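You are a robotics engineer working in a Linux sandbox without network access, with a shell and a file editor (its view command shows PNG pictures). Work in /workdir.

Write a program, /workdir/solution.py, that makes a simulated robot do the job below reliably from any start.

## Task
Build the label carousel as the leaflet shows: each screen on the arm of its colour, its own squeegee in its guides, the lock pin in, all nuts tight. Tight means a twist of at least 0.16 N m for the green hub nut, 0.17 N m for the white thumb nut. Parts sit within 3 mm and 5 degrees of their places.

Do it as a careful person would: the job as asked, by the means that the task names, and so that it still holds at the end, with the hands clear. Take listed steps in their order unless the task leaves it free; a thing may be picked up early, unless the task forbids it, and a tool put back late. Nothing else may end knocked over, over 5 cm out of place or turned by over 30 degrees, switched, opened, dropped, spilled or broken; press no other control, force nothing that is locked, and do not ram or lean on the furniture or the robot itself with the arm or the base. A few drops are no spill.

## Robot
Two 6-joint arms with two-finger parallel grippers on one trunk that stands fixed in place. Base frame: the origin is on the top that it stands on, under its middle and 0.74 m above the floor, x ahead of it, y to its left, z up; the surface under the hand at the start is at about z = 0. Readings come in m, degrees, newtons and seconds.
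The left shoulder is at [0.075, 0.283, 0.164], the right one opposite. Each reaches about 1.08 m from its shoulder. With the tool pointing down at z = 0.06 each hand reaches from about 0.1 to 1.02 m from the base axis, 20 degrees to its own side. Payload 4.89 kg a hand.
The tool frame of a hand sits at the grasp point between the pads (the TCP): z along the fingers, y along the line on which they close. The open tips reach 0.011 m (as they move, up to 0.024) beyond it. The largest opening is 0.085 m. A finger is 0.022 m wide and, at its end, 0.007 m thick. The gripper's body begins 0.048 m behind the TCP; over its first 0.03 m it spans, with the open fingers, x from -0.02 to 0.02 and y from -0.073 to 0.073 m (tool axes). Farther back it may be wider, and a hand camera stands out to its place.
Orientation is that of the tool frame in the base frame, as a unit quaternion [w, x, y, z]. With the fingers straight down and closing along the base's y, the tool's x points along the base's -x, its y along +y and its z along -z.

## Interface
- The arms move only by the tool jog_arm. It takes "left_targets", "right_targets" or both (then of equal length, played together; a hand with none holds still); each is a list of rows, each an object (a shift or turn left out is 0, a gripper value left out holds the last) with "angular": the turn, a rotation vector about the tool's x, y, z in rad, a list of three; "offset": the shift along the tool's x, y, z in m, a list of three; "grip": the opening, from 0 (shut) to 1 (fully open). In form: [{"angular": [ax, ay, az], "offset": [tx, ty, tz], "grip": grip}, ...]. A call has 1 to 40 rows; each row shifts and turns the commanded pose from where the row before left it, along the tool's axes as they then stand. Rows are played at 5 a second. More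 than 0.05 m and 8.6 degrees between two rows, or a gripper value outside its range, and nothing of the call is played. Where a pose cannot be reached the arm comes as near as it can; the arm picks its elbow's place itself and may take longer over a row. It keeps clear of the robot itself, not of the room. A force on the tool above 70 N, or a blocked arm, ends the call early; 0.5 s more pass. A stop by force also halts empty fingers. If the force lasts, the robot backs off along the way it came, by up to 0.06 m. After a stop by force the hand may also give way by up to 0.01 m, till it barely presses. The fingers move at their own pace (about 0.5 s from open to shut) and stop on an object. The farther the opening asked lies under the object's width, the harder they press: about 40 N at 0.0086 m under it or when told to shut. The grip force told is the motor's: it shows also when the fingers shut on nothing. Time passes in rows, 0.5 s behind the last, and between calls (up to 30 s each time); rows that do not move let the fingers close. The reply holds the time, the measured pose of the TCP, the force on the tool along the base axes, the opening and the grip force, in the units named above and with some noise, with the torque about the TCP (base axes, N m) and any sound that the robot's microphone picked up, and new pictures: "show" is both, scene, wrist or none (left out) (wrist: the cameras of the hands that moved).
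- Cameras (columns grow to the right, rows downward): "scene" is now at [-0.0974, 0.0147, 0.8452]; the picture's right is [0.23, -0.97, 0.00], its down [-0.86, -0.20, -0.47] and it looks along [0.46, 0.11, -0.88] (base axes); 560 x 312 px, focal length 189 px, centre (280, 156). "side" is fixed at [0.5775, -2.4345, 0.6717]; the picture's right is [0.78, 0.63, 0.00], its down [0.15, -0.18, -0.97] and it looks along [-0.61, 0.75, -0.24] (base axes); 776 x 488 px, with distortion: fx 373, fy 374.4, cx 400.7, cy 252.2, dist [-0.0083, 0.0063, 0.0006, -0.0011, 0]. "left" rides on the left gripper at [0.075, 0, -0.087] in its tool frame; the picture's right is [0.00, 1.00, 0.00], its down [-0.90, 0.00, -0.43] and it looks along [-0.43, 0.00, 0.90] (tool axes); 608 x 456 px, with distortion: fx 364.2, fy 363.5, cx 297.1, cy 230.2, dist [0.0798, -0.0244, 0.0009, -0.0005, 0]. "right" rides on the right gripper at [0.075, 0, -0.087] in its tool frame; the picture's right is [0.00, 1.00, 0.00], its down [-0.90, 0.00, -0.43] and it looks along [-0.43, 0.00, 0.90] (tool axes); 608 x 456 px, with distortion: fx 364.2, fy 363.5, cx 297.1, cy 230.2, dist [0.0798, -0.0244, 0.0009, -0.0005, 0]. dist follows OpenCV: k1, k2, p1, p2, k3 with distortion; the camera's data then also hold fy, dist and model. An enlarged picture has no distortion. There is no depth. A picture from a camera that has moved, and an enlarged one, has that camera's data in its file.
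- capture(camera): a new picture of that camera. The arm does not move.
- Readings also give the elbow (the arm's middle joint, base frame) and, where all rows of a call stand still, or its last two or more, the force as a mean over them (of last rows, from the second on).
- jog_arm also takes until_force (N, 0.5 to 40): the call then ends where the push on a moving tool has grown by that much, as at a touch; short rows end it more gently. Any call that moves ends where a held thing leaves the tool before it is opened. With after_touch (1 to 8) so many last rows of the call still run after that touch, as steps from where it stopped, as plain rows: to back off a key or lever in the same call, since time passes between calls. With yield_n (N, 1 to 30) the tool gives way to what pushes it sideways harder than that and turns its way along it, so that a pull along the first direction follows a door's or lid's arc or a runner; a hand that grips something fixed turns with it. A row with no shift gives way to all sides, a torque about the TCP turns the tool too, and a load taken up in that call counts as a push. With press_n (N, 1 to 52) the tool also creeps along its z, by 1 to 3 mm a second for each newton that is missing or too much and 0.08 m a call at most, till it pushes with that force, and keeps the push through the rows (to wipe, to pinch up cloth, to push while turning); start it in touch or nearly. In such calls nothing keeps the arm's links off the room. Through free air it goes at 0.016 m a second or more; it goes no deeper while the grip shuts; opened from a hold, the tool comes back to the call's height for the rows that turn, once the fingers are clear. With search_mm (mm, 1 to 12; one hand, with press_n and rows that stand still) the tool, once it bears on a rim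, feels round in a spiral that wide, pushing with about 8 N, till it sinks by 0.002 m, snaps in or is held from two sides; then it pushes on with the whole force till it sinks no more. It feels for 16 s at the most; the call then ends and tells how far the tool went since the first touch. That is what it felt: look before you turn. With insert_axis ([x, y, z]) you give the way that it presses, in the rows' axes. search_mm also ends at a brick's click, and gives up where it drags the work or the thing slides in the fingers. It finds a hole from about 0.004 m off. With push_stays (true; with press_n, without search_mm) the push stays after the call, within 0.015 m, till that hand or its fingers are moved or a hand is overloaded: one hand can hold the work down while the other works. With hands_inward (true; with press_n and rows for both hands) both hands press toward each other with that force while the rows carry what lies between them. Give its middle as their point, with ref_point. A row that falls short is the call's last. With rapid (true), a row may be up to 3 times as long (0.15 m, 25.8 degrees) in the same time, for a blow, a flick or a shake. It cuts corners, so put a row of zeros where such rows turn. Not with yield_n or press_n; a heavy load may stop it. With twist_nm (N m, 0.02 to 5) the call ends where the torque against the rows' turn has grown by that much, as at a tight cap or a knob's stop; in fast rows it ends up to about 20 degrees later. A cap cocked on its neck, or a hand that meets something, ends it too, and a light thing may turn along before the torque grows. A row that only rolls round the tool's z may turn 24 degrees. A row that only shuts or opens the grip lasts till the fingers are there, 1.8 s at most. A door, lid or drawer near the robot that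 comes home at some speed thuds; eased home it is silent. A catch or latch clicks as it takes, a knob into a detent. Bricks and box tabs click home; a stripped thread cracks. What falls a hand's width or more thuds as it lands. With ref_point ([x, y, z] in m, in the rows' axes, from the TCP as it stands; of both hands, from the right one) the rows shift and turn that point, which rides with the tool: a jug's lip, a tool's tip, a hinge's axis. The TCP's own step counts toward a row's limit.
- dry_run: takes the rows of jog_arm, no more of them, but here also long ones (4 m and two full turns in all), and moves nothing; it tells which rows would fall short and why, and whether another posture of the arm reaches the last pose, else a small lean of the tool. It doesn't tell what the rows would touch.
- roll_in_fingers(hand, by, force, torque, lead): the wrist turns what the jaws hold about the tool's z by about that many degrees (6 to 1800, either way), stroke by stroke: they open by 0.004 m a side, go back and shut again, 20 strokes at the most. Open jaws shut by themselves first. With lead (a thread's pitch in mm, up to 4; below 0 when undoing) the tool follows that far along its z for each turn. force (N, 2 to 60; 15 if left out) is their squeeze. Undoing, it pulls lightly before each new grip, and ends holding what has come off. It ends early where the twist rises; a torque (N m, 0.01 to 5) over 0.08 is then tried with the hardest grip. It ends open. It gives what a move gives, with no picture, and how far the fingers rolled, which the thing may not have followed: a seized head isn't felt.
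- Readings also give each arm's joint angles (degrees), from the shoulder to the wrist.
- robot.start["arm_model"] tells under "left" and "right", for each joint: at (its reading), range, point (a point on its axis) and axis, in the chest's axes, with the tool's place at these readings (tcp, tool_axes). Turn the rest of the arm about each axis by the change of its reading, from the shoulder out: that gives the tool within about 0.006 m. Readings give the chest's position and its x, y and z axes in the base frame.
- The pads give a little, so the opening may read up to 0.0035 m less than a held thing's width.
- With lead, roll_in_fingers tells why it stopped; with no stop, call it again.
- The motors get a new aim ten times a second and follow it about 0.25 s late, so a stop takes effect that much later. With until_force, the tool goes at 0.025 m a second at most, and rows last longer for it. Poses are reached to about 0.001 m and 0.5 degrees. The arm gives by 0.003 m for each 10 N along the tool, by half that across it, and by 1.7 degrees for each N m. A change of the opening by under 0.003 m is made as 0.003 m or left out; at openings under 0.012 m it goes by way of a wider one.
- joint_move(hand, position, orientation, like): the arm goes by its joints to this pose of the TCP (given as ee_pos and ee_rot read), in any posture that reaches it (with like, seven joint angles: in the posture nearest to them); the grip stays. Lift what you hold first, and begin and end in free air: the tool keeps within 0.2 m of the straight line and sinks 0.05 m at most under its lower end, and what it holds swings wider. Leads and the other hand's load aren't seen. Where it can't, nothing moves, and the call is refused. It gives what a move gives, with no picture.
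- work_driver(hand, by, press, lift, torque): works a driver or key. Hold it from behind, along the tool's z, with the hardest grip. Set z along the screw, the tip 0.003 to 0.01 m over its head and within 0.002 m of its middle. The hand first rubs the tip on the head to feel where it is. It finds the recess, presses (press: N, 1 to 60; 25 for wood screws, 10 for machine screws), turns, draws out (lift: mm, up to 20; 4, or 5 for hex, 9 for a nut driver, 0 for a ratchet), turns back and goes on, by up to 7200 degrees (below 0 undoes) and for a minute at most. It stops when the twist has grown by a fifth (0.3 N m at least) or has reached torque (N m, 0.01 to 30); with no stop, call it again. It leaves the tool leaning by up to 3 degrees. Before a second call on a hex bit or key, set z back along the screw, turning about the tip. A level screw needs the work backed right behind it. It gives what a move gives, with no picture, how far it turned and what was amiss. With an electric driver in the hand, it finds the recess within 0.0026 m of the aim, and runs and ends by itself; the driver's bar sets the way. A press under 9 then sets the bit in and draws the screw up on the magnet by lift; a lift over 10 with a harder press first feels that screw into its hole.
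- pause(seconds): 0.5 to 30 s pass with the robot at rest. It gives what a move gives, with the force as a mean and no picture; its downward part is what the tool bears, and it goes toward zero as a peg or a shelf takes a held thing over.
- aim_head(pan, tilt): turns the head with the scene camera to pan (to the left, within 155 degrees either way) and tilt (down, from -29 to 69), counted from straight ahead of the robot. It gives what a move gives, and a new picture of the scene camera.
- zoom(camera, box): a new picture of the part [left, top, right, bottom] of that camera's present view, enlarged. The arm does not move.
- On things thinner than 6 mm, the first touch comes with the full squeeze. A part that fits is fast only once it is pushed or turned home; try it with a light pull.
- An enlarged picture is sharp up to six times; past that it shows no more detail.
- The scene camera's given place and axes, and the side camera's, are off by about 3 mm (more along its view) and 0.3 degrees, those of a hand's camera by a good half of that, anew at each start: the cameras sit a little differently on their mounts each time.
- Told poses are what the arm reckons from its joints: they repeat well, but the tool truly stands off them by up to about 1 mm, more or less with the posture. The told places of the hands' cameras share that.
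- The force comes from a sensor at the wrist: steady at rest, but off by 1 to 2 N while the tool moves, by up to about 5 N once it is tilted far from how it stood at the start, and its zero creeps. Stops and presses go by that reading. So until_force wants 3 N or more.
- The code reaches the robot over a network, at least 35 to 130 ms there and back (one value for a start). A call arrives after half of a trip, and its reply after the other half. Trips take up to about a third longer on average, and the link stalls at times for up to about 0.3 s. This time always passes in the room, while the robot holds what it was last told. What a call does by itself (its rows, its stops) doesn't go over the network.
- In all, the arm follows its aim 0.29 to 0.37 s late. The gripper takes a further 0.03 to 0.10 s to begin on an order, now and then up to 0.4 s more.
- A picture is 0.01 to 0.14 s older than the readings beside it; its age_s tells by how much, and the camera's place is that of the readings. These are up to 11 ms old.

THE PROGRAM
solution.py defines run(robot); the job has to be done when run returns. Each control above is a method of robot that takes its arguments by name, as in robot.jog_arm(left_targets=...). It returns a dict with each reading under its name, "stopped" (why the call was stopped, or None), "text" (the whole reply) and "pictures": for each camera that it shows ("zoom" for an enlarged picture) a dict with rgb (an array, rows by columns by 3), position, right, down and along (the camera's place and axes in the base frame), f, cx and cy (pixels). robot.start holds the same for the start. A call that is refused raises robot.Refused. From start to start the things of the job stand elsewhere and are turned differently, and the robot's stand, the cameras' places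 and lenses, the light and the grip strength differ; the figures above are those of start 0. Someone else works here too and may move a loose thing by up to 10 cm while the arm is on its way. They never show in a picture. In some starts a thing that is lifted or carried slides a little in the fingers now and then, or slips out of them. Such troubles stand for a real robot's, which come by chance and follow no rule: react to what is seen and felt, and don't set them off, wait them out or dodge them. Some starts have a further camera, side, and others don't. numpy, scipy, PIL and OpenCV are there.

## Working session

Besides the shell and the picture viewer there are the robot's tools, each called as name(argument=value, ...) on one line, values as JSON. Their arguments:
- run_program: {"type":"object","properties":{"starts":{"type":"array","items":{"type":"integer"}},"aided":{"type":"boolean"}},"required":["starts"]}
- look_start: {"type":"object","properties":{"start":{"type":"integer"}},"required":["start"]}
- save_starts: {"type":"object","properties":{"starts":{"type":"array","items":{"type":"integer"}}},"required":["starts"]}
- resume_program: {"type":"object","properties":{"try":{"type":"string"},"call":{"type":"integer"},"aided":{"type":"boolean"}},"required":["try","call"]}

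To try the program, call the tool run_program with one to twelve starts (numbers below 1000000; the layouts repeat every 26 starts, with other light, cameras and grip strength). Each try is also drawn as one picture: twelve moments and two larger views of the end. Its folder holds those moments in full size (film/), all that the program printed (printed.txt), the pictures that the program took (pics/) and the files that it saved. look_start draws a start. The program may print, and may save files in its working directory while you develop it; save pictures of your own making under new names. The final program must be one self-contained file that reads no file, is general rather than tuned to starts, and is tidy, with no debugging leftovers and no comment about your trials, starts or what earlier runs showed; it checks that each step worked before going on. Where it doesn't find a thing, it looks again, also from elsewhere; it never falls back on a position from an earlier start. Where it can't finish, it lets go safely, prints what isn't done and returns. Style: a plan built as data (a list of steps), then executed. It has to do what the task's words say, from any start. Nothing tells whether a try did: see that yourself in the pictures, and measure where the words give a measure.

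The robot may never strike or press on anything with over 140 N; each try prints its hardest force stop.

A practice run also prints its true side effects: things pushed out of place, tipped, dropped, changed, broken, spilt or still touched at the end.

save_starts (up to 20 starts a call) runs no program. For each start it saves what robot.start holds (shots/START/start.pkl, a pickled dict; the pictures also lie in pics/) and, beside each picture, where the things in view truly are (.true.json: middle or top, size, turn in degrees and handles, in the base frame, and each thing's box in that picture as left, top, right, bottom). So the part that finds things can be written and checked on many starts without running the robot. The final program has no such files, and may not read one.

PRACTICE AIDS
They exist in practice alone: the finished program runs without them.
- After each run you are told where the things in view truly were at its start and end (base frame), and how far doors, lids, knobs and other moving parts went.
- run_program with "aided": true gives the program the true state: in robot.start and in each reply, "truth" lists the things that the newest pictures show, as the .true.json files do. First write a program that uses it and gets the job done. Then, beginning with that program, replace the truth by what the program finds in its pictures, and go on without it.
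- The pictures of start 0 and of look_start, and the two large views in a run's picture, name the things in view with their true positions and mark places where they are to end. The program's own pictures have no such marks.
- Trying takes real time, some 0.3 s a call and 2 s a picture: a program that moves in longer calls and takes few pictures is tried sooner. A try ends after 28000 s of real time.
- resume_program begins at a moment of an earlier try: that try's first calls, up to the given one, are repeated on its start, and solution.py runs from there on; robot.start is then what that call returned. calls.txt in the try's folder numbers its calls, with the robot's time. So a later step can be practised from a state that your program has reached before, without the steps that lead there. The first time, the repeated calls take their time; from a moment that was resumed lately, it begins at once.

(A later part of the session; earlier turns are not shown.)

View /workdir/runs/003_start1/pics/000_scene.png

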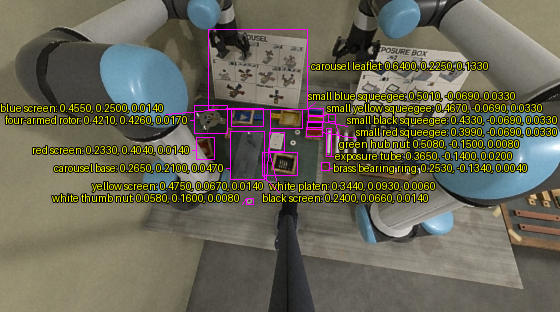

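```bash
cd /workdir; python3 -c "
import json,pickle,os
for s in range(14,26):
    T={}
    for c in ['scene','left','right','side']:
        f=f'shots/{s}/pics/000_{c}.true.json'
        if os.path.exists(f):
            for t in json.load(open(f))['things']: T[t['name']]=t
    d=pickle.load(open(f'shots/{s}/start.pkl','rb'))
    print('==',s,d['left_ee_pos'],d['right_ee_pos'],d.get('head pan, tilt'),list(d['pictures']), d['pictures']['scene']['position'], d['pictures']['scene']['f'], d['pictures']['left']['f'])
    print('   '+'; '.join('%s %.3f %.3f %s%s'%(n.replace('small ','').replace('squeegee','sq').replace('screen','sc').replace('carousel ','').replace('four-armed ','').replace('orange lock ','').replace('brass bearing ','').replace('white ','').replace('green ',''),t['centre'][0],t['centre'][1],t.get('yaw'),'' if t.get('tilt')==0 else ' T%s'%t.get('tilt')) for n,t in T.items()))
d=pickle.load(open(f'shots/4/start.pkl','rb'));print(d['text'])
for s in range(26):
    d=pickle.load(open(f'shots/{s}/start.pkl','rb'));print(s,d['chest position'],d['arm_model']['left']['point'][0],d['arm_model']['right']['point'][0], d['left_ee_rot'],d['right_ee_rot'], d['pictures']['left']['dist'], d['pictures']['left']['cx'])
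"
```

```text
== 14 [0.4407, 0.347, 0.3229] [0.5547, -0.0856, 0.2802] None ['scene', 'right', 'left', 'side'] [ 0.5545 -1.7926  1.6023] 283.7 364.2
   base 0.259 0.233 -93.0; platen 0.309 0.040 58.0; ring 0.538 -0.145 -25.0; rotor 0.350 0.448 -90.0; yellow sc 0.477 0.075 -2.0; yellow sq 0.467 -0.069 -90.0; red sc 0.040 0.258 -82.0; red sq 0.399 -0.069 -90.0; blue sc 0.476 0.402 179.0; blue sq 0.501 -0.069 -90.0; black sc 0.150 0.029 85.0; exposure tube 0.365 -0.216 -90.0 T3; light switch rocker 0.200 0.535 None TNone; leaflet 0.641 0.218 -89.0
== 15 [0.4485, 0.4677, 0.2754] [0.4675, 0.0768, 0.2556] [28.4, 60.5] ['scene', 'right', 'left', 'side'] [-0.1018  0.0314  0.847 ] 255.6 364.2
   base 0.339 0.360 -90.0; platen 0.165 0.495 12.0; ring 0.124 0.099 103.0; rotor 0.400 0.598 -90.0; collar 0.198 0.130 139.0; yellow sc 0.454 0.224 79.0; yellow sq 0.517 0.081 -90.0; red sc 0.269 0.504 179.0; red sq 0.449 0.081 -90.0; blue sc 0.521 0.423 177.0; blue sq 0.551 0.081 -90.0; black sc 0.285 0.217 2.0; black sq 0.483 0.081 -90.0; pin 0.523 0.637 -9.0 T90; hub nut 0.696 0.092 -76.0; thumb nut 0.094 0.196 -57.0
== 16 [0.5394, 0.4747, 0.2718] [0.5613, -0.0008, 0.303] None ['scene', 'right', 'left', 'side'] [ 0.5533 -2.4851  1.4792] 330.6 364.2
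   base 0.345 0.318 -92.0; platen 0.407 0.197 -84.0; rotor 0.400 0.548 -90.0; collar 0.532 0.294 94.0; yellow sc 0.525 0.181 7.0; yellow sq 0.517 0.031 -90.0; red sc 0.240 0.539 -25.0; red sq 0.449 0.031 -90.0; blue sc 0.534 0.438 179.0; blue sq 0.551 0.031 -90.0; black sc 0.288 0.167 1.0; black sq 0.483 0.031 -90.0; hub nut 0.530 -0.045 -12.0; thumb nut 0.609 -0.050 110.0; leaflet 0.692 0.310 -90.0
== 17 [0.1533, 0.6678, 0.2941] [0.4747, 0.0248, 0.2748] [31.1, 62.0] ['scene', 'right', 'left', 'side'] [-0.105   0.0332  0.8453] 209.3 364.2
   base 0.289 0.410 -90.0; platen 0.095 0.302 -63.0; ring 0.080 0.191 -101.0; rotor 0.346 0.640 -87.0; collar 0.531 0.061 -38.0; yellow sc 0.480 0.308 -2.0; yellow sq 0.467 0.131 -90.0; red sc 0.083 0.582 -48.0; red sq 0.399 0.131 -90.0; blue sc 0.478 0.484 -180.0; blue sq 0.501 0.131 -90.0; black sc 0.235 0.249 11.0; black sq 0.433 0.131 -90.0; pin 0.401 0.520 71.0 T90; hub nut 0.201 0.011 -56.0; thumb nut 0.137 0.029 -166.0
== 18 [0.2034, 0.798, 0.3218] [0.3825, 0.0618, 0.3362] [46.5, 56.3] ['scene', 'right', 'left', 'side'] [-0.1113  0.0513  0.8519] 220.1 364.2
   base 0.306 0.572 -87.0; platen 0.384 0.431 -59.0; ring 0.653 0.349 -37.0; rotor 0.400 0.798 -90.0; collar 0.107 0.300 86.0; yellow sc 0.505 0.474 2.0; yellow sq 0.517 0.281 -90.0; red sc 0.178 0.766 -126.0; red sq 0.449 0.281 -90.0; blue sc 0.525 0.703 180.0; blue sq 0.551 0.281 -90.0; black sc 0.272 0.405 0.0; black sq 0.483 0.281 -90.0; pin 0.132 0.560 158.0 T90; hub nut 0.618 0.228 150.0; thumb nut 0.312 0.300 107.0
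== 19 [0.2054, 0.7869, 0.3192] [0.4707, 0.0627, 0.2675] None ['scene', 'right', 'left', 'side'] [0.5699 0.7335 1.6066] 172.3 364.2
   base 0.350 0.585 -98.0; platen 0.137 0.579 -105.0; ring 0.629 0.309 152.0; rotor 0.400 0.798 -90.0; collar 0.537 0.127 16.0; yellow sc 0.525 0.417 0.0; yellow sq 0.517 0.281 -90.0; red sc 0.155 0.713 5.0; red sq 0.449 0.281 -90.0; blue sc 0.525 0.703 180.0; blue sq 0.551 0.281 -90.0; black sc 0.300 0.381 -81.0; black sq 0.483 0.281 -90.0; pin 0.391 0.476 83.0 T90; thumb nut 0.286 0.470 142.0
== 20 [0.396, 0.5947, 0.2948] [0.3879, 0.0249, 0.3532] None ['scene', 'right', 'left', 'side'] [ 0.4116 -2.5833  1.4204] 328.1 364.2
   base 0.326 0.376 -89.0; platen 0.357 0.149 -173.0; ring 0.656 0.067 -17.0; rotor 0.396 0.595 -92.0; collar 0.456 0.229 -173.0; yellow sc 0.539 0.343 0.0; yellow sq 0.517 0.081 -90.0; red sc 0.200 0.551 -44.0; red sq 0.449 0.081 -90.0; blue sc 0.532 0.510 176.0; blue sq 0.551 0.081 -90.0; black sc 0.232 0.225 -13.0; black sq 0.483 0.081 -90.0; pin 0.564 0.191 70.0 T90; thumb nut 0.332 0.067 -120.0
== 21 [0.1666, 0.6802, 0.2445] [0.4667, 0.0817, 0.3396] [52.2, 55.7] ['scene', 'right', 'left', 'side'] [-0.1164  0.0564  0.8527] 257.6 364.2
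   base 0.317 0.464 -92.0; platen 0.339 0.326 -114.0; ring 0.544 0.476 -51.0; rotor 0.400 0.698 -90.0; collar 0.076 0.233 -110.0; yellow sc 0.525 0.317 0.0; yellow sq 0.517 0.181 -90.0; red sc 0.177 0.644 141.0; red sq 0.449 0.181 -90.0; blue sc 0.529 0.593 -180.0; blue sq 0.551 0.181 -90.0; black sc 0.188 0.289 -88.0; black sq 0.483 0.181 -90.0; pin 0.487 0.422 48.0 T90; hub nut 0.667 0.188 -45.0; thumb nut 0.283 0.206 95.0
== 22 [0.5481, 0.3525, 0.272] [0.5598, -0.0346, 0.3206] [16.0, 65.2] ['scene', 'right', 'left', 'side'] [-0.1019  0.0166  0.8418] 217.3 364.2
   base 0.308 0.267 -94.0; platen 0.395 0.097 102.0; ring 0.164 0.091 168.0; rotor 0.400 0.498 -90.0; yellow sc 0.530 0.130 -1.0; yellow sq 0.517 -0.019 -90.0; red sc 0.229 0.458 156.0; red sq 0.449 -0.019 -90.0; blue sc 0.525 0.403 180.0; blue sq 0.551 -0.019 -90.0; black sc 0.275 0.117 0.0; black sq 0.483 -0.019 -90.0; pin 0.531 0.301 76.0 T90; hub nut 0.322 -0.012 -99.0; thumb nut 0.159 -0.026 41.0
== 23 [0.5034, 0.2483, 0.3053] [0.5418, -0.1466, 0.3114] [28.2, 60.2] ['scene', 'right', 'left', 'side'] [-0.1015  0.0314  0.8473] 215.9 364.2
   base 0.339 0.260 -90.0; platen 0.407 0.136 -81.0; ring 0.634 -0.020 -12.0; rotor 0.225 0.482 -161.0; collar 0.216 -0.123 98.0; yellow sc 0.527 0.169 -10.0; yellow sq 0.517 -0.019 -90.0; red sc 0.118 0.260 10.0; red sq 0.449 -0.019 -90.0; blue sc 0.499 0.482 -144.0; blue sq 0.551 -0.019 -90.0; black sc 0.285 0.091 5.0; black sq 0.483 -0.019 -90.0; pin 0.499 0.305 72.0 T90; hub nut 0.149 -0.088 6.0; thumb nut 0.257 -0.033 5.0
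== 24 [0.42, 0.372, 0.3198] [0.4736, 0.0243, 0.2974] [31.1, 62.6] ['scene', 'right', 'left', 'side'] [-0.1055  0.0329  0.8446] 204.3 364.2
   base 0.339 0.310 -90.0; platen 0.116 0.285 -48.0; ring 0.380 0.205 143.0; rotor 0.400 0.548 -90.0; yellow sc 0.525 0.172 -4.0; yellow sq 0.517 0.031 -90.0; red sc 0.238 0.482 -180.0; red sq 0.449 0.031 -90.0; blue sc 0.525 0.453 180.0; blue sq 0.551 0.031 -90.0; black sc 0.275 0.167 0.0; black sq 0.483 0.031 -90.0; pin 0.440 0.128 103.0 T90; hub nut 0.570 -0.088 30.0; thumb nut 0.283 -0.087 -96.0
== 25 [0.1563, 0.7974, 0.2722] [0.3855, 0.0484, 0.3197] [43.7, 59.9] ['scene', 'right', 'left', 'side'] [-0.1117  0.0461  0.8477] 242.4 364.2
   base 0.339 0.560 -90.0; platen 0.403 0.458 -81.0; ring 0.197 0.201 14.0; rotor 0.366 0.804 83.0; collar 0.178 0.312 -140.0; yellow sc 0.528 0.431 1.0; yellow sq 0.517 0.281 -90.0; red sc 0.146 0.686 -90.0; red sq 0.449 0.281 -90.0; blue sc 0.517 0.605 175.0; blue sq 0.551 0.281 -90.0; black sc 0.281 0.395 -3.0; black sq 0.483 0.281 -90.0; pin 0.153 0.576 -153.0 T90; hub nut 0.375 0.375 -139.0; thumb nut 0.327 0.276 117.0
t: 0.0
left_ee_pos: [0.4989, 0.4219, 0.2547]
left_ee_rot: [0.0, 0.0, 1.0, 0.001]
left_ft_force: [0.0, 0.0, 0.0]
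left_moment: [0.0, 0.0, 0.0]
left_opening: 0.0853
left_finger_force: 0.1
left_joint angles: [-18.0, -8.7, 0.0, 111.6, 102.9, 90.1, -18.0]
left_elbow: [0.0012, 0.3928, 0.5839]
right_ee_pos: [0.5571, -0.0648, 0.296]
right_ee_rot: [0.0, 0.0, 1.0, 0.0]
right_ft_force: [0.0, 0.0, 0.0]
right_moment: [0.0, 0.0, 0.0]
right_opening: 0.0853
right_finger_force: 0.1
right_joint angles: [22.9, 14.4, 0.0, 81.1, 95.5, 90.0, 22.9]
right_elbow: [0.155, -0.372, 0.5761]
chest position: [0.0, -0.0001, 0.164]
chest axes: [[1.0, 0.0, 0.0], [0.0, 1.0, 0.0], [0.0, 0.0, 1.0]]
0 [-0.0002, -0.0001, 0.164] [0.06, 0.42, 0.0] [0.06, -0.42, 0.0] [0.0, 0.0, 1.0, 0.001] [0.0, 0.0, 1.0, 0.0] [ 0.0798 -0.0244  0.0009 -0.0005  0.    ] 297.1
1 [-0.0001, -0.0001, 0.164] [0.06, 0.42, 0.0] [0.06, -0.42, 0.0] [0.0, 0.0, 1.0, 0.0] [-0.001, 0.0, 1.0, 0.0] [ 0.0798 -0.0244  0.0009 -0.0005  0.    ] 297.1
2 [-0.0001, 0.0002, 0.1639] [0.06, 0.42, 0.0] [0.06, -0.42, 0.0] [0.0, 0.0, 1.0, 0.0] [-0.001, -0.001, 1.0, -0.001] [ 0.0798 -0.0244  0.0009 -0.0005  0.    ] 297.1
3 [0.0, -0.0003, 0.1639] [0.06, 0.42, 0.0] [0.06, -0.42, 0.0] [-0.001, 0.0, 1.0, 0.0] [0.0, 0.0, 1.0, 0.0] [ 0.0798 -0.0244  0.0009 -0.0005  0.    ] 297.1
4 [0.0, -0.0001, 0.164] [0.06, 0.42, 0.0] [0.06, -0.42, 0.0] [0.0, 0.0, 1.0, 0.001] [0.0, 0.0, 1.0, 0.0] [ 0.0798 -0.0244  0.0009 -0.0005  0.    ] 297.1
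5 [0.0, 0.0, 0.1641] [0.06, 0.42, 0.0] [0.06, -0.42, 0.0] [0.0, 0.001, 1.0, 0.0] [0.001, 0.001, 1.0, 0.0] [ 0.0798 -0.0244  0.0009 -0.0005  0.    ] 297.1
6 [0.0002, 0.0001, 0.1639] [0.06, 0.42, 0.0] [0.06, -0.42, 0.0] [-0.001, 0.0, 1.0, -0.001] [0.001, 0.0, 1.0, 0.0] [ 0.0798 -0.0244  0.0009 -0.0005  0.    ] 297.1
7 [-0.0, 0.0001, 0.1639] [0.06, 0.42, 0.0] [0.06, -0.42, 0.0] [-0.001, 0.0, 1.0, 0.0] [0.0, 0.0, 1.0, 0.001] [ 0.0798 -0.0244  0.0009 -0.0005  0.    ] 297.1
8 [0.0001, -0.0, 0.1641] [0.06, 0.42, 0.0] [0.06, -0.42, 0.0] [0.0, 0.0, 1.0, 0.0] [0.0, 0.0, 1.0, 0.0] [ 0.0798 -0.0244  0.0009 -0.0005  0.    ] 297.1
9 [0.0003, 0.0, 0.1642] [0.06, 0.42, 0.0] [0.06, -0.42, 0.0] [0.0, 0.0, 1.0, 0.0] [0.0, 0.0, 1.0, 0.0] [ 0.0798 -0.0244  0.0009 -0.0005  0.    ] 297.1
10 [-0.0002, 0.0, 0.1639] [0.06, 0.42, 0.0] [0.06, -0.42, 0.0] [0.0, 0.0, 1.0, 0.002] [0.0, -0.001, 1.0, -0.001] [ 0.0798 -0.0244  0.0009 -0.0005  0.    ] 297.1
11 [0.0001, 0.0001, 0.1641] [0.06, 0.42, 0.0] [0.06, -0.42, 0.0] [0.001, 0.0, 1.0, 0.001] [0.0, -0.001, 1.0, -0.001] [ 0.0798 -0.0244  0.0009 -0.0005  0.    ] 297.1
12 [-0.0001, -0.0002, 0.1639] [0.06, 0.42, 0.0] [0.06, -0.42, 0.0] [0.0, -0.001, 1.0, 0.0] [0.0, 0.0, 1.0, 0.0] [ 0.0798 -0.0244  0.0009 -0.0005  0.    ] 297.1
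13 [-0.0001, 0.0, 0.164] [0.06, 0.42, 0.0] [0.06, -0.42, 0.0] [0.001, -0.001, 1.0, 0.0] [0.0, -0.001, 1.0, 0.001] [ 0.0798 -0.0244  0.0009 -0.0005  0.    ] 297.1
14 [-0.0002, 0.0001, 0.1641] [0.06, 0.42, 0.0] [0.06, -0.42, 0.0] [0.0, 0.001, 1.0, 0.0] [0.0, 0.0, 1.0, 0.0] [ 0.0798 -0.0244  0.0009 -0.0005  0.    ] 297.1
15 [-0.0001, 0.0, 0.164] [0.06, 0.42, 0.0] [0.06, -0.42, 0.0] [0.001, -0.001, 1.0, 0.0] [-0.001, -0.001, 1.0, 0.0] [ 0.0798 -0.0244  0.0009 -0.0005  0.    ] 297.1
16 [-0.0, -0.0, 0.1641] [0.06, 0.42, 0.0] [0.06, -0.42, 0.0] [-0.001, 0.0, 1.0, 0.0] [0.001, 0.0, 1.0, 0.001] [ 0.0798 -0.0244  0.0009 -0.0005  0.    ] 297.1
17 [-0.0, -0.0001, 0.164] [0.06, 0.42, 0.0] [0.06, -0.42, 0.0] [0.001, 0.001, 1.0, 0.001] [0.0, 0.001, 1.0, 0.001] [ 0.0798 -0.0244  0.0009 -0.0005  0.    ] 297.1
18 [0.0, 0.0, 0.1641] [0.06, 0.42, 0.0] [0.06, -0.42, 0.0] [0.0, 0.0, 1.0, 0.001] [0.0, 0.0, 1.0, 0.0] [ 0.0798 -0.0244  0.0009 -0.0005  0.    ] 297.1
19 [0.0001, 0.0, 0.1639] [0.06, 0.42, 0.0] [0.06, -0.42, 0.0] [0.0, 0.001, 1.0, 0.0] [0.0, 0.0, 1.0, 0.0] [ 0.0798 -0.0244  0.0009 -0.0005  0.    ] 297.1
20 [0.0001, 0.0001, 0.164] [0.06, 0.42, 0.0] [0.06, -0.42, 0.0] [0.001, -0.001, 1.0, 0.001] [0.0, 0.0, 1.0, 0.0] [ 0.0798 -0.0244  0.0009 -0.0005  0.    ] 297.1
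21 [-0.0, -0.0, 0.1642] [0.06, 0.42, 0.0] [0.06, -0.42, 0.0] [0.0, 0.0, 1.0, 0.0] [-0.001, -0.001, 1.0, 0.0] [ 0.0798 -0.0244  0.0009 -0.0005  0.    ] 297.1
22 [-0.0001, -0.0001, 0.1641] [0.06, 0.42, 0.0] [0.06, -0.42, 0.0] [0.0, 0.0, 1.0, 0.0] [0.0, 0.0, 1.0, 0.0] [ 0.0798 -0.0244  0.0009 -0.0005  0.    ] 297.1
23 [0.0, -0.0, 0.1639] [0.06, 0.42, 0.0] [0.06, -0.42, 0.0] [0.0, 0.0, 1.0, 0.0] [-0.001, 0.0, 1.0, 0.0] [ 0.0798 -0.0244  0.0009 -0.0005  0.    ] 297.1
24 [-0.0001, -0.0001, 0.1641] [0.06, 0.42, 0.0] [0.06, -0.42, 0.0] [0.0, 0.0, 1.0, 0.0] [-0.001, 0.0, 1.0, 0.0] [ 0.0798 -0.0244  0.0009 -0.0005  0.    ] 297.1
25 [-0.0, -0.0, 0.1639] [0.06, 0.42, 0.0] [0.06, -0.42, 0.0] [0.0, 0.0, 1.0, 0.0] [0.001, -0.001, 1.0, 0.0] [ 0.0798 -0.0244  0.0009 -0.0005  0.    ] 297.1
```

```bash
mkdir -p /workdir/dev; cd /workdir; cat > dev/base.py <<'EOF'
import numpy as np, cv2, pickle
from scipy.spatial.transform import Rotation as Rot
def quat2R(q): return Rot.from_quat([q[1],q[2],q[3],q[0]]).as_matrix()
def Rz(a):
    a=np.radians(a); c,s=np.cos(a),np.sin(a); return np.array([[c,-s,0],[s,c,0],[0,0,1.]])
def Ry(a):
    a=np.radians(a); c,s=np.cos(a),np.sin(a); return np.array([[c,0,s],[0,1,0],[-s,0,c]])
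def Rx(a):
    a=np.radians(a); c,s=np.cos(a),np.sin(a); return np.array([[1,0,0],[0,c,-s],[0,s,c]])
DOWN=np.diag([-1.,1,-1])
def down(yaw=0,pitch=0): return Rz(yaw)@DOWN@Ry(pitch)
CAM=np.array([0.075,0,-0.087])
CAMDIR=np.array([-0.4307,0,0.9025])
class Arm:
    def __init__(s,robot,hand):
        s.r=robot; s.h=hand; s.last=robot.start
        s.p=np.array(robot.start[hand+'_ee_pos']); s.R=quat2R(robot.start[hand+'_ee_rot'])
    def sync(s,r):
        s.last=r; s.p=np.array(r[s.h+'_ee_pos']); s.R=quat2R(r[s.h+'_ee_rot'])
    def rows(s,p,R,step=0.04,astep=8):
        p=np.array(p,float)
        rv=Rot.from_matrix(s.R.T@R).as_rotvec()
        n=int(max(1,np.ceil(np.linalg.norm(p-s.p)/step),np.ceil(np.degrees(np.linalg.norm(rv))/astep)))
        rows=[]; Rc=s.R
        for i in range(n):
            rows.append(dict(offset=list(Rc.T@(p-s.p)/n),angular=list(rv/n)))
            Rc=Rc@Rot.from_rotvec(rv/n).as_matrix()
        return rows
    def jog(s,rows,**k):
        r=s.r.jog_arm(**{s.h+'_targets':rows},**k); s.sync(r); return r
    def move(s,p,R=None,step=0.04,**k):
        if R is None: R=s.R
        rows=s.rows(p,R,step)
        while rows:
            r=s.jog(rows[:40],**k); rows=rows[40:]
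        return r
    def grip(s,w): return s.jog([dict(grip=min(1,w/0.085))])
    def look(s,target,dist,yaw=0,pitch=0):
        R=down(yaw,pitch)
        p=np.array(target)-dist*(R@CAMDIR)-R@CAM
        return s.move(p,R)
def savepic(name,p):
    cv2.imwrite(name+'.png',p['rgb'][...,::-1])
    pickle.dump(p,open(name+'.pkl','wb'))
EOF
cat dev/base.py > solution.py; cat >> solution.py <<'EOF'
def run(robot):
    L=Arm(robot,'left')
    r=robot.zoom(camera='scene',box=[225,45,320,120]); print(r['text']); print({k:(v if k!='rgb' else v.shape) for k,v in r['pictures']['zoom'].items()})
    # leaflet
    r=L.look([0.69,0.26,0.133],0.42,0,-12); print(r['text'])
    robot.capture(camera='left')
    for y in (0,114,228):
        for x in (50,200,350):
            r=robot.zoom(camera='left',box=[x,y,x+208,y+156])
    print({k:(v if k!='rgb' else v.shape) for k,v in r['pictures']['zoom'].items()})
    r=L.move([0.4,0.26,0.35],down(0,25.5)); print(r['text'])
    robot.capture(camera='left')
EOF
```

```text
(no output)
```

run_program(starts=[0], aided=true)

```text
start 0: the program ran to its end; ended at 5 s after 14 calls; force stops 0; side effects: none; picture: runs/004_start0/film.png
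truly, at the start (base frame, m): carousel base middle [0.339, 0.26, 0.047], turned -90.0 degrees; white platen middle [0.379, 0.152, 0.006], turned -81.0 degrees; four-armed rotor middle [0.4, 0.498, 0.017], turned -90.0 degrees; white collar middle [0.621, -0.036, 0.004], turned 137.0 degrees; yellow screen middle [0.523, 0.124, 0.014], turned 3.0 degrees; small yellow squeegee middle [0.517, -0.019, 0.033], turned -90.0 degrees; red screen middle [0.27, 0.367, 0.014], turned 90.0 degrees; small red squeegee middle [0.449, -0.019, 0.033], turned -90.0 degrees; blue screen middle [0.528, 0.404, 0.014], turned 179.0 degrees; small blue squeegee middle [0.551, -0.019, 0.033], turned -90.0 degrees; black screen middle [0.275, 0.117, 0.014], turned 0.0 degrees; small black squeegee middle [0.483, -0.019, 0.033], turned -90.0 degrees; orange lock pin middle [0.556, 0.262, 0.007], turned 24.0 degrees; green hub nut middle [0.14, 0.128, 0.008], turned 28.0 degrees; white thumb nut middle [0.54, -0.114, 0.008], turned 53.0 degrees; carousel leaflet middle [0.692, 0.26, 0.133], turned -90.0 degrees
truly, at the end (base frame, m): carousel base middle [0.339, 0.26, 0.047], turned -90.0 degrees; white platen middle [0.379, 0.152, 0.006], turned -81.0 degrees; brass bearing ring middle [0.366, 0.036, 0.004], turned 55.0 degrees; four-armed rotor middle [0.4, 0.498, 0.017], turned -90.0 degrees; white collar middle [0.621, -0.036, 0.004], turned 137.0 degrees; yellow screen middle [0.523, 0.124, 0.014], turned 3.0 degrees; small yellow squeegee middle [0.517, -0.019, 0.033], turned -90.0 degrees; red screen middle [0.27, 0.367, 0.014], turned 90.0 degrees; small red squeegee middle [0.449, -0.019, 0.033], turned -90.0 degrees; blue screen middle [0.528, 0.404, 0.014], turned 179.0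 degrees; small blue squeegee middle [0.551, -0.019, 0.033], turned -90.0 degrees; black screen middle [0.275, 0.117, 0.014], turned 0.0 degrees; small black squeegee middle [0.483, -0.019, 0.033], turned -90.0 degrees; orange lock pin middle [0.556, 0.262, 0.007], turned 24.0 degrees; green hub nut middle [0.14, 0.128, 0.008], turned 28.0 degrees; white thumb nut middle [0.54, -0.114, 0.008], turned 53.0 degrees
4.16 times; it has an f, cx and cy of its own
{'position': array([-0.0974,  0.0147,  0.8452]), 'right': array([ 0.2292, -0.9734,  0.    ]), 'down': array([-0.8597, -0.2024, -0.469 ]), 'along': array([ 0.4565,  0.1075, -0.8832]), 'f': 784.5, 'cx': 311.2, 'cy': 461.8, 'age_s': 0.045, 'rgb': (312, 560, 3)}
t: 1.7
left_ee_pos: [0.5255, 0.26, 0.397]
left_ee_rot: [0.104, 0.0, 0.995, 0.003]
left_ft_force: [-0.1, -1.0, 0.0]
left_moment: [0.13, 0.01, 0.05]
left_opening: 0.0853
left_finger_force: 0.1
left_joint angles: [3.7, -8.6, 0.0, 94.3, 97.5, 91.0, 3.7]
left_elbow: [-0.0039, 0.417, 0.584]
right_ee_pos: [0.593, -0.1468, 0.306]
right_ee_rot: [0.0, 0.0, 1.0, -0.001]
right_ft_force: [0.2, -0.3, 0.2]
right_moment: [0.04, 0.01, 0.0]
right_opening: 0.0853
right_finger_force: 0.1
right_joint angles: [14.2, 12.7, 0.0, 81.8, 94.4, 90.0, 14.2]
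right_elbow: [0.1491, -0.39, 0.5789]
left joints allow a turn about the tool's z of: [170.0, -170.0]
chest position: [-0.0002, -0.0001, 0.164]
chest axes: [[1.0, 0.0, 0.0], [0.0, 1.0, 0.0], [0.0, 0.0, 1.0]]
head pan, tilt: [13.2, 62.0]
{'position': array([0.434 , 0.2593, 0.4667]), 'right': array([-0.0017,  1.    ,  0.003 ]), 'down': array([ 7.940e-01, -5.000e-04,  6.079e-01]), 'along': array([ 0.6079,  0.0034, -0.794 ]), 'f': 1074.3, 'cx': -145.9, 'cy': 6.7, 'age_s': 0.025, 'rgb': (454, 608, 3)}
t: 4.6
left_ee_pos: [0.4001, 0.2602, 0.3498]
left_ee_rot: [-0.218, -0.001, 0.976, -0.003]
left_ft_force: [-0.7, -0.1, -0.6]
left_moment: [0.03, -0.07, -0.04]
left_opening: 0.0853
left_finger_force: 0.0
left_joint angles: [3.1, -4.2, 0.0, 90.7, 61.4, 88.3, 2.9]
left_elbow: [0.0292, 0.415, 0.5881]
right_ee_pos: [0.593, -0.1468, 0.3061]
right_ee_rot: [0.0, 0.0, 1.0, 0.0]
right_ft_force: [0.1, -0.2, 0.0]
right_moment: [0.03, 0.01, 0.0]
right_opening: 0.0853
right_finger_force: 0.1
right_joint angles: [14.2, 12.6, 0.0, 81.8, 94.4, 90.0, 14.2]
right_elbow: [0.1479, -0.3898, 0.5789]
left joints allow a turn about the tool's z of: [170.0, -170.0]
chest position: [-0.0002, -0.0001, 0.164]
chest axes: [[1.0, 0.0, 0.0], [0.0, 1.0, 0.0], [0.0, 0.0, 1.0]]
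head pan, tilt: [13.2, 62.0]
```

```bash
cd /workdir; ls -R runs/004_start0; cat runs/004_start0/calls.txt
```

```text
runs/004_start0:
calls.txt
film
film.png
pics
printed.txt
solution.py

runs/004_start0/film:
00_0s.png
01_0s.png
02_0s.png
03_0s.png
04_0s.png
05_0s.png
06_5s.png
07_5s.png
08_5s.png
09_5s.png
10_5s.png
11_5s.png

runs/004_start0/pics:
000_left.json
000_left.png
000_right.json
000_right.png
000_scene.json
000_scene.png
000_side.json
000_side.png
001_zoom.json
001_zoom.png
003_left.json
003_left.png
004_zoom.json
004_zoom.png
005_zoom.json
005_zoom.png
006_zoom.json
006_zoom.png
007_zoom.json
007_zoom.png
008_zoom.json
008_zoom.png
009_zoom.json
009_zoom.png
010_zoom.json
010_zoom.png
011_zoom.json
011_zoom.png
012_zoom.json
012_zoom.png
014_left.json
014_left.png
1 0.1 s zoom
2 1.7 s jog_arm
3 1.8 s capture
4 1.9 s zoom
5 2.1 s zoom
6 2.2 s zoom
7 2.3 s zoom
8 2.4 s zoom
9 2.5 s zoom
10 2.6 s zoom
11 2.7 s zoom
12 2.8 s zoom
13 4.6 s jog_arm
14 4.7 s capture
```

View /workdir/runs/004_start0/film.png

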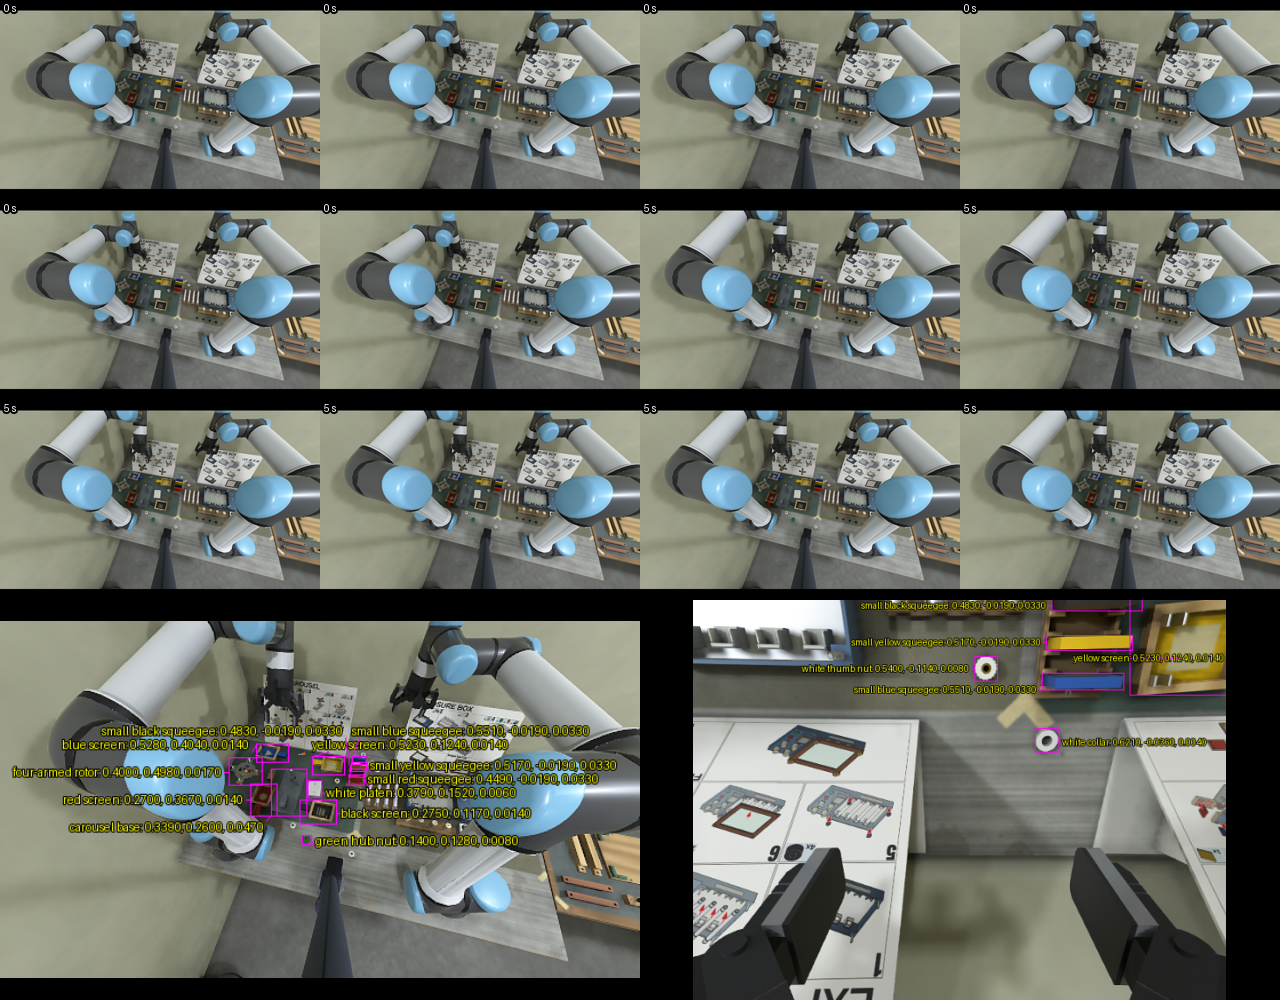

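```bash
cd /workdir/runs/004_start0/pics; python3 -c "
import cv2,numpy as np
im=[cv2.imread('%03d_zoom.png'%i) for i in range(4,13)]
rows=[np.hstack(im[i*3:i*3+3]) for i in range(3)]
cv2.imwrite('/workdir/pics/leaf.png',np.vstack(rows)[::-1,::-1])
"
```

```text
(no output)
```

View /workdir/pics/leaf.png

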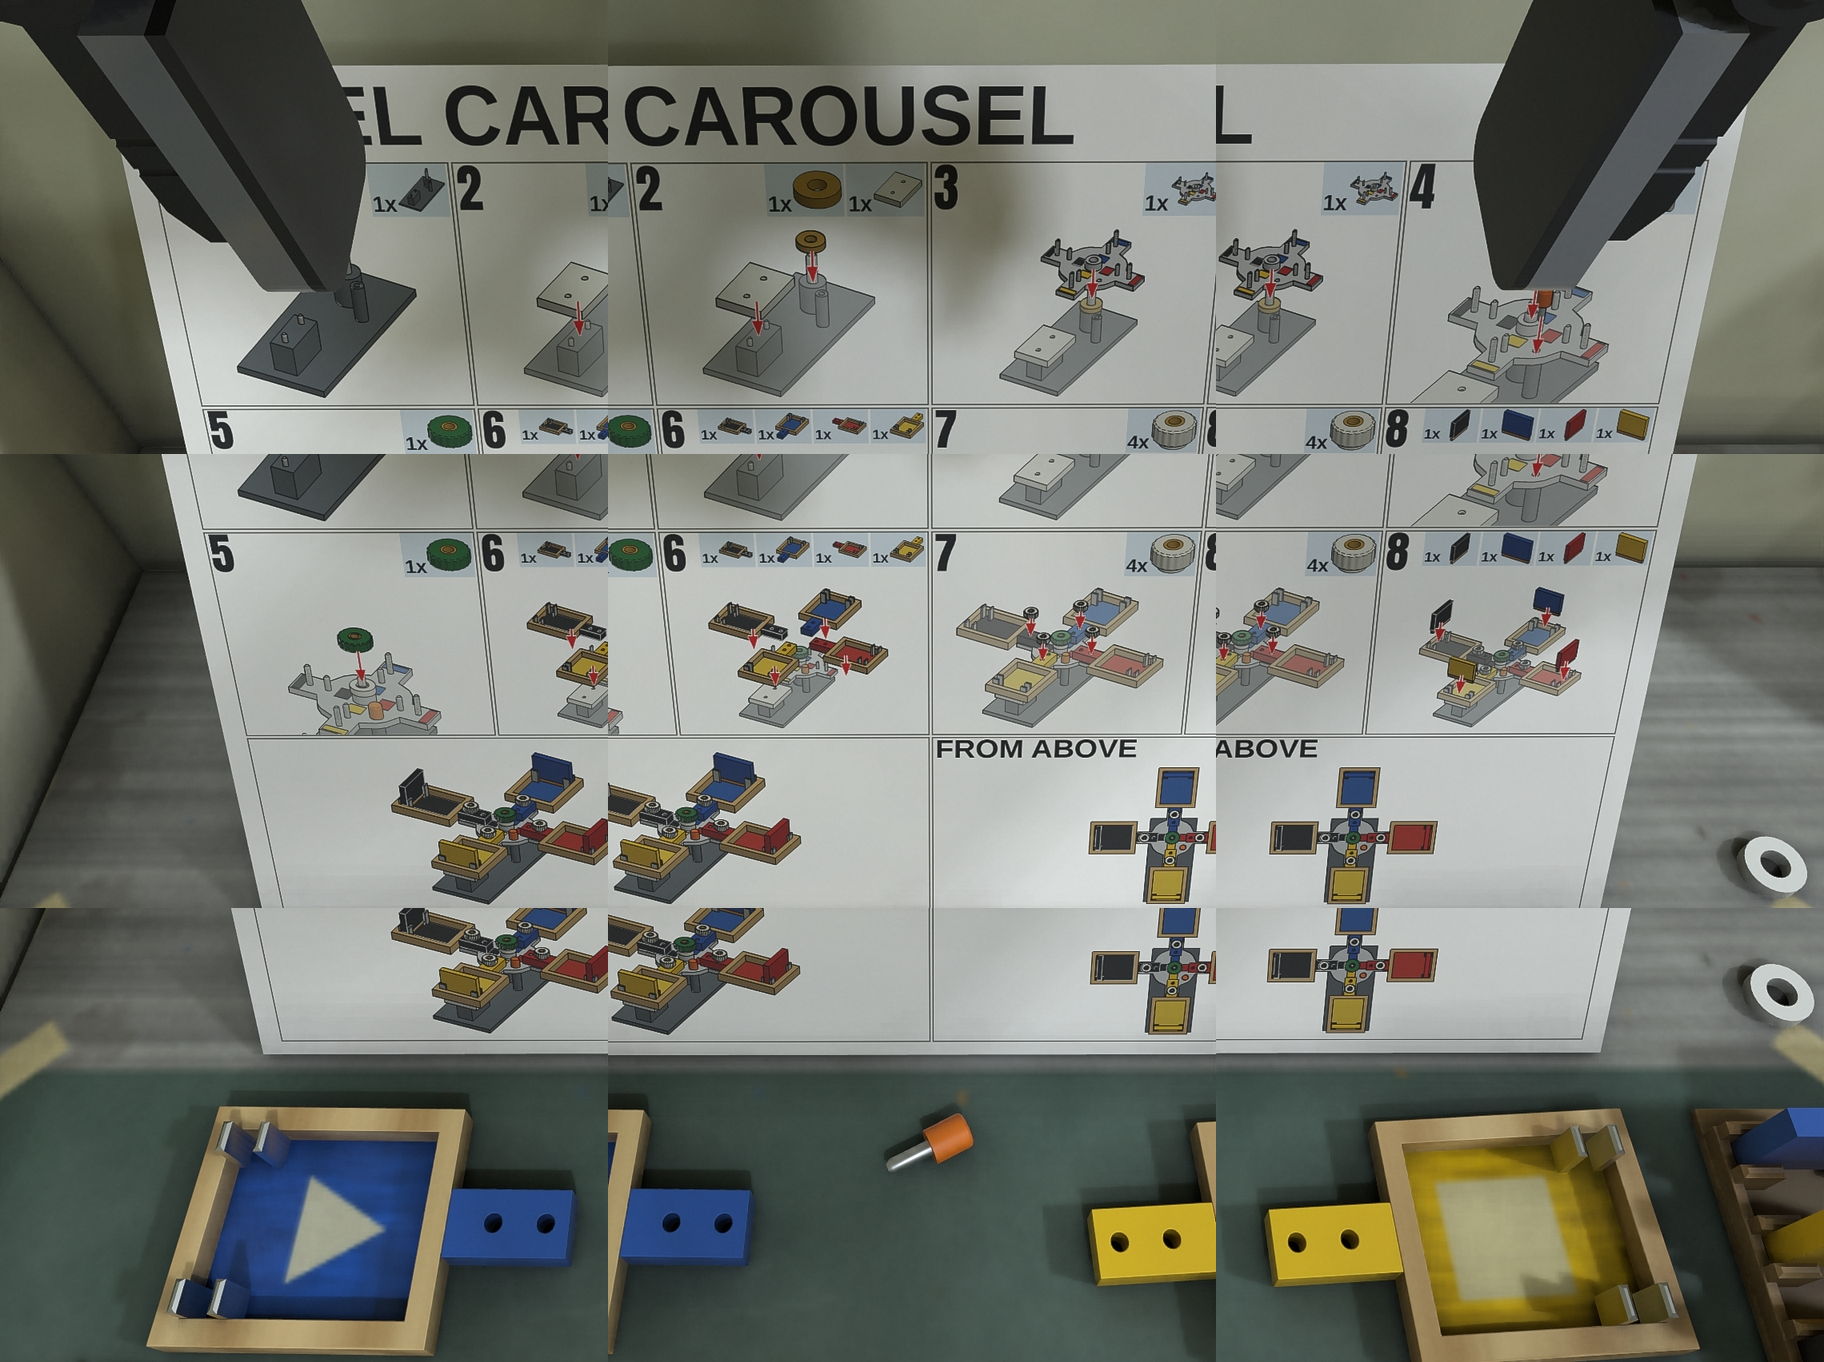

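View /workdir/runs/004_start0/pics/014_left.png

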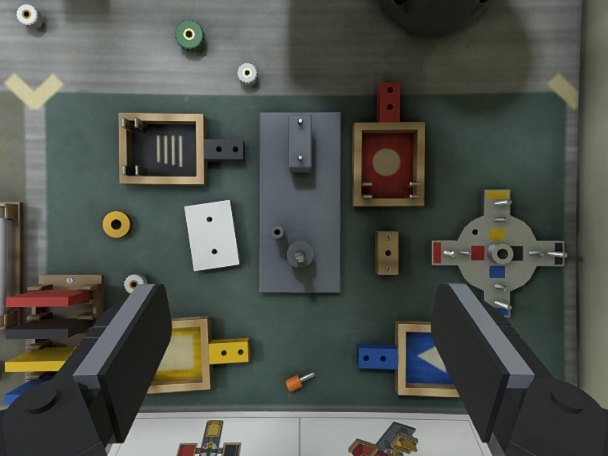

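View /workdir/runs/004_start0/pics/003_left.png

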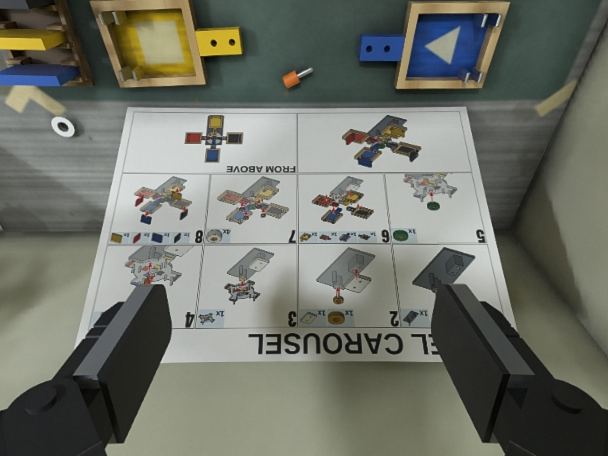

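```bash
cd /workdir; cat dev/base.py > solution.py; cat >> solution.py <<'EOF'
def proj(p,X):
    d=np.array(X)-p['position']; z=d@p['along']
    return p['cx']+p['f']*(d@p['right'])/z, p['cy']+p['f']*(d@p['down'])/z, z
def zoomat(robot,L,X,half,name):
    R=L.R; 
    cam=dict(position=L.p+R@CAM,right=R@[0,1,0],down=R@[-0.9025,0,-0.4307],along=R@CAMDIR,f=364.2,cx=297.1,cy=230.2)
    u,v,z=proj(cam,X); h=half*364/z
    box=[u-h*4/3,v-h,u+h*4/3,v+h]
    r=robot.zoom(camera=L.h,box=[int(round(b)) for b in box]); savepic(name,r['pictures']['zoom']); return r
def run(robot):
    L=Arm(robot,'left')
    print([t for t in robot.start['truth']][:2] if not isinstance(robot.start['truth'],dict) else robot.start['truth'].keys())
    for i,y in enumerate((0.41,0.31,0.21,0.11)):
        L.look([0.69,y,0.133],0.42,0,-12)
        zoomat(robot,L,[0.738,y,0.195],0.05,'leaf_a%d'%i)
        zoomat(robot,L,[0.68,y,0.12],0.05,'leaf_b%d'%i)
        if i==1: zoomat(robot,L,[0.625,0.36,0.04],0.05,'leaf_c0')
        if i==2: zoomat(robot,L,[0.625,0.16,0.04],0.045,'leaf_c1')
    L.move([0.4,0.26,0.35],down(0,25.5))
    things=dict(base1=([0.395,0.26,0.05],0.06),base2=([0.28,0.26,0.03],0.06),rotor=([0.4,0.498,0.01],0.09),block=([0.39,0.37,0.01],0.04),
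      platen=([0.379,0.152,0.006],0.05),ring=([0.366,0.036,0.004],0.03),red=([0.27,0.367,0.014],0.085),hub=([0.14,0.128,0.008],0.03),thumb=([0.19,0.195,0.008],0.03),
      pin=([0.556,0.262,0.007],0.03),rack=([0.5,-0.019,0.03],0.09))
    for n,(X,h) in things.items():
        L.look(X,0.30,0,25.5)
        r=zoomat(robot,L,X,h,n+'_top')
        if n not in ('hub','thumb'):
            L.look(X,0.30,0,-15) if n!='pin' else L.look(X,0.3,0,0)
            r=zoomat(robot,L,X,h,n+'_obl')
        print(n,r['stopped'])
    print(r['truth'])
EOF
```

```text
(no output)
```

run_program(starts=[0], aided=true)

```text
start 0: the program ran to its end; ended at 52 s after 55 calls; force stops 0; side effects: light switch rocker1 was changed; picture: runs/005_start0/film.png
truly, at the start (base frame, m): carousel base middle [0.339, 0.26, 0.047], turned -90.0 degrees; white platen middle [0.379, 0.152, 0.006], turned -81.0 degrees; four-armed rotor middle [0.4, 0.498, 0.017], turned -90.0 degrees; white collar middle [0.621, -0.036, 0.004], turned 137.0 degrees; yellow screen middle [0.523, 0.124, 0.014], turned 3.0 degrees; small yellow squeegee middle [0.517, -0.019, 0.033], turned -90.0 degrees; red screen middle [0.27, 0.367, 0.014], turned 90.0 degrees; small red squeegee middle [0.449, -0.019, 0.033], turned -90.0 degrees; blue screen middle [0.528, 0.404, 0.014], turned 179.0 degrees; small blue squeegee middle [0.551, -0.019, 0.033], turned -90.0 degrees; black screen middle [0.275, 0.117, 0.014], turned 0.0 degrees; small black squeegee middle [0.483, -0.019, 0.033], turned -90.0 degrees; orange lock pin middle [0.556, 0.262, 0.007], turned 24.0 degrees; green hub nut middle [0.14, 0.128, 0.008], turned 28.0 degrees; white thumb nut middle [0.54, -0.114, 0.008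], turned 53.0 degrees; carousel leaflet middle [0.692, 0.26, 0.133], turned -90.0 degrees
truly, at the end (base frame, m): carousel base middle [0.339, 0.26, 0.047], turned -90.0 degrees; white platen middle [0.379, 0.152, 0.006], turned -81.0 degrees; four-armed rotor middle [0.4, 0.498, 0.017], turned -90.0 degrees; white collar middle [0.621, -0.036, 0.004], turned 137.0 degrees; yellow screen middle [0.523, 0.124, 0.014], turned 3.0 degrees; small yellow squeegee middle [0.517, -0.019, 0.033], turned -90.0 degrees; red screen middle [0.27, 0.367, 0.014], turned 90.0 degrees; small red squeegee middle [0.449, -0.019, 0.033], turned -90.0 degrees; blue screen middle [0.528, 0.404, 0.014], turned 179.0 degrees; small blue squeegee middle [0.551, -0.019, 0.033], turned -90.0 degrees; black screen middle [0.275, 0.117, 0.014], turned 0.0 degrees; small black squeegee middle [0.483, -0.019, 0.033], turned -90.0 degrees; orange lock pin middle [0.556, 0.262, 0.007], turned 24.0 degrees; green hub nut middle [0.14, 0.128, 0.008], turned 28.0 degrees; white thumb nut middle [0.54, -0.114, 0.008], turned 53.0 degrees; white thumb nut middle [0.438, 0.06, 0.008], turned -123.0 degrees
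truly, parts that move: light switch rocker turns from -7 (shut) to 7 (open) degrees: 7 at the start, -7 to 7 on the way, -7 at the end
.012], 'yaw': -81.0, 'tilt': 0, 'foot_top_z': [0.0, 0.012]}]
base1 None
base2 None
rotor None
block None
platen None
ring None
red None
hub None
thumb None
pin None
rack None
[{'name': 'carousel base', 'centre': [0.339, 0.26, 0.047], 'size': [0.1, 0.222, 0.094], 'yaw': -90.0, 'tilt': 0, 'foot_top_z': [0.0, 0.094]}, {'name': 'white platen', 'centre': [0.379, 0.152, 0.006], 'size': [0.056, 0.08, 0.012], 'yaw': -81.0, 'tilt': 0, 'foot_top_z': [0.0, 0.012]}, {'name': 'four-armed rotor', 'centre': [0.4, 0.498, 0.017], 'size': [0.154, 0.154, 0.034], 'yaw': -90.0, 'tilt': 0, 'foot_top_z': [0.0, 0.034]}, {'name': 'white collar', 'centre': [0.621, -0.036, 0.004], 'size': [0.026, 0.026, 0.008], 'yaw': 137.0, 'tilt': 0, 'foot_top_z': [0.0, 0.008]}, {'name': 'yellow screen', 'centre': [0.523, 0.124, 0.014], 'size': [0.084, 0.147, 0.028], 'yaw': 3.0, 'tilt': 0, 'foot_top_z': [0.0, 0.028]}, {'name': 'small yellow squeegee', 'centre': [0.517, -0.019, 0.033], 'size': [0.063, 0.01, 0.054], 'yaw': -90.0, 'tilt': 0, 'foot_top_z': [0.006, 0.06]}, {'name': 'red screen', 'centre': [0.27, 0.367, 0.014], 'size': [0.084, 0.147, 0.028], 'yaw': 90.0, 'tilt': 0, 'foot_top_z': [0.0, 0.028]}, {'name': 'small red squeegee', 'centre': [0.449, -0.019, 0.033], 'size': [0.063, 0.01, 0.054], 'yaw': -90.0, 'tilt': 0, 'foot_top_z': [0.006, 0.06]}, {'name': 'blue screen', 'centre': [0.528, 0.404, 0.014], 'size': [0.084, 0.147, 0.028], 'yaw': 179.0, 'tilt': 0, 'foot_top_z': [0.0, 0.028]}, {'name': 'small blue squeegee', 'centre': [0.551, -0.019, 0.033], 'size': [0.063, 0.01, 0.054], 'yaw': -90.0, 'tilt': 0, 'foot_top_z': [0.006, 0.06]}, {'name': 'black screen', 'centre': [0.275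, 0.117, 0.014], 'size': [0.084, 0.147, 0.028], 'yaw': 0.0, 'tilt': 0, 'foot_top_z': [0.0, 0.028]}, {'name': 'small black squeegee', 'centre': [0.483, -0.019, 0.033], 'size': [0.063, 0.01, 0.054], 'yaw': -90.0, 'tilt': 0, 'foot_top_z': [0.006, 0.06]}, {'name': 'orange lock pin', 'centre': [0.556, 0.262, 0.007], 'size': [0.014, 0.014, 0.036], 'yaw': 24.0, 'tilt': 90, 'foot_top_z': [-0.001, 0.015]}, {'name': 'green hub nut', 'centre': [0.14, 0.128, 0.008], 'size': [0.034, 0.034, 0.015], 'yaw': 28.0, 'tilt': 0, 'foot_top_z': [0.0, 0.015]}, {'name': 'white thumb nut', 'centre': [0.54, -0.114, 0.008], 'size': [0.024, 0.024, 0.015], 'yaw': 53.0, 'tilt': 0, 'foot_top_z': [0.0, 0.015]}, {'name': 'white thumb nut', 'centre': [0.438, 0.06, 0.008], 'size': [0.024, 0.024, 0.015], 'yaw': -123.0, 'tilt': 0, 'foot_top_z': [0.0, 0.015]}]
```

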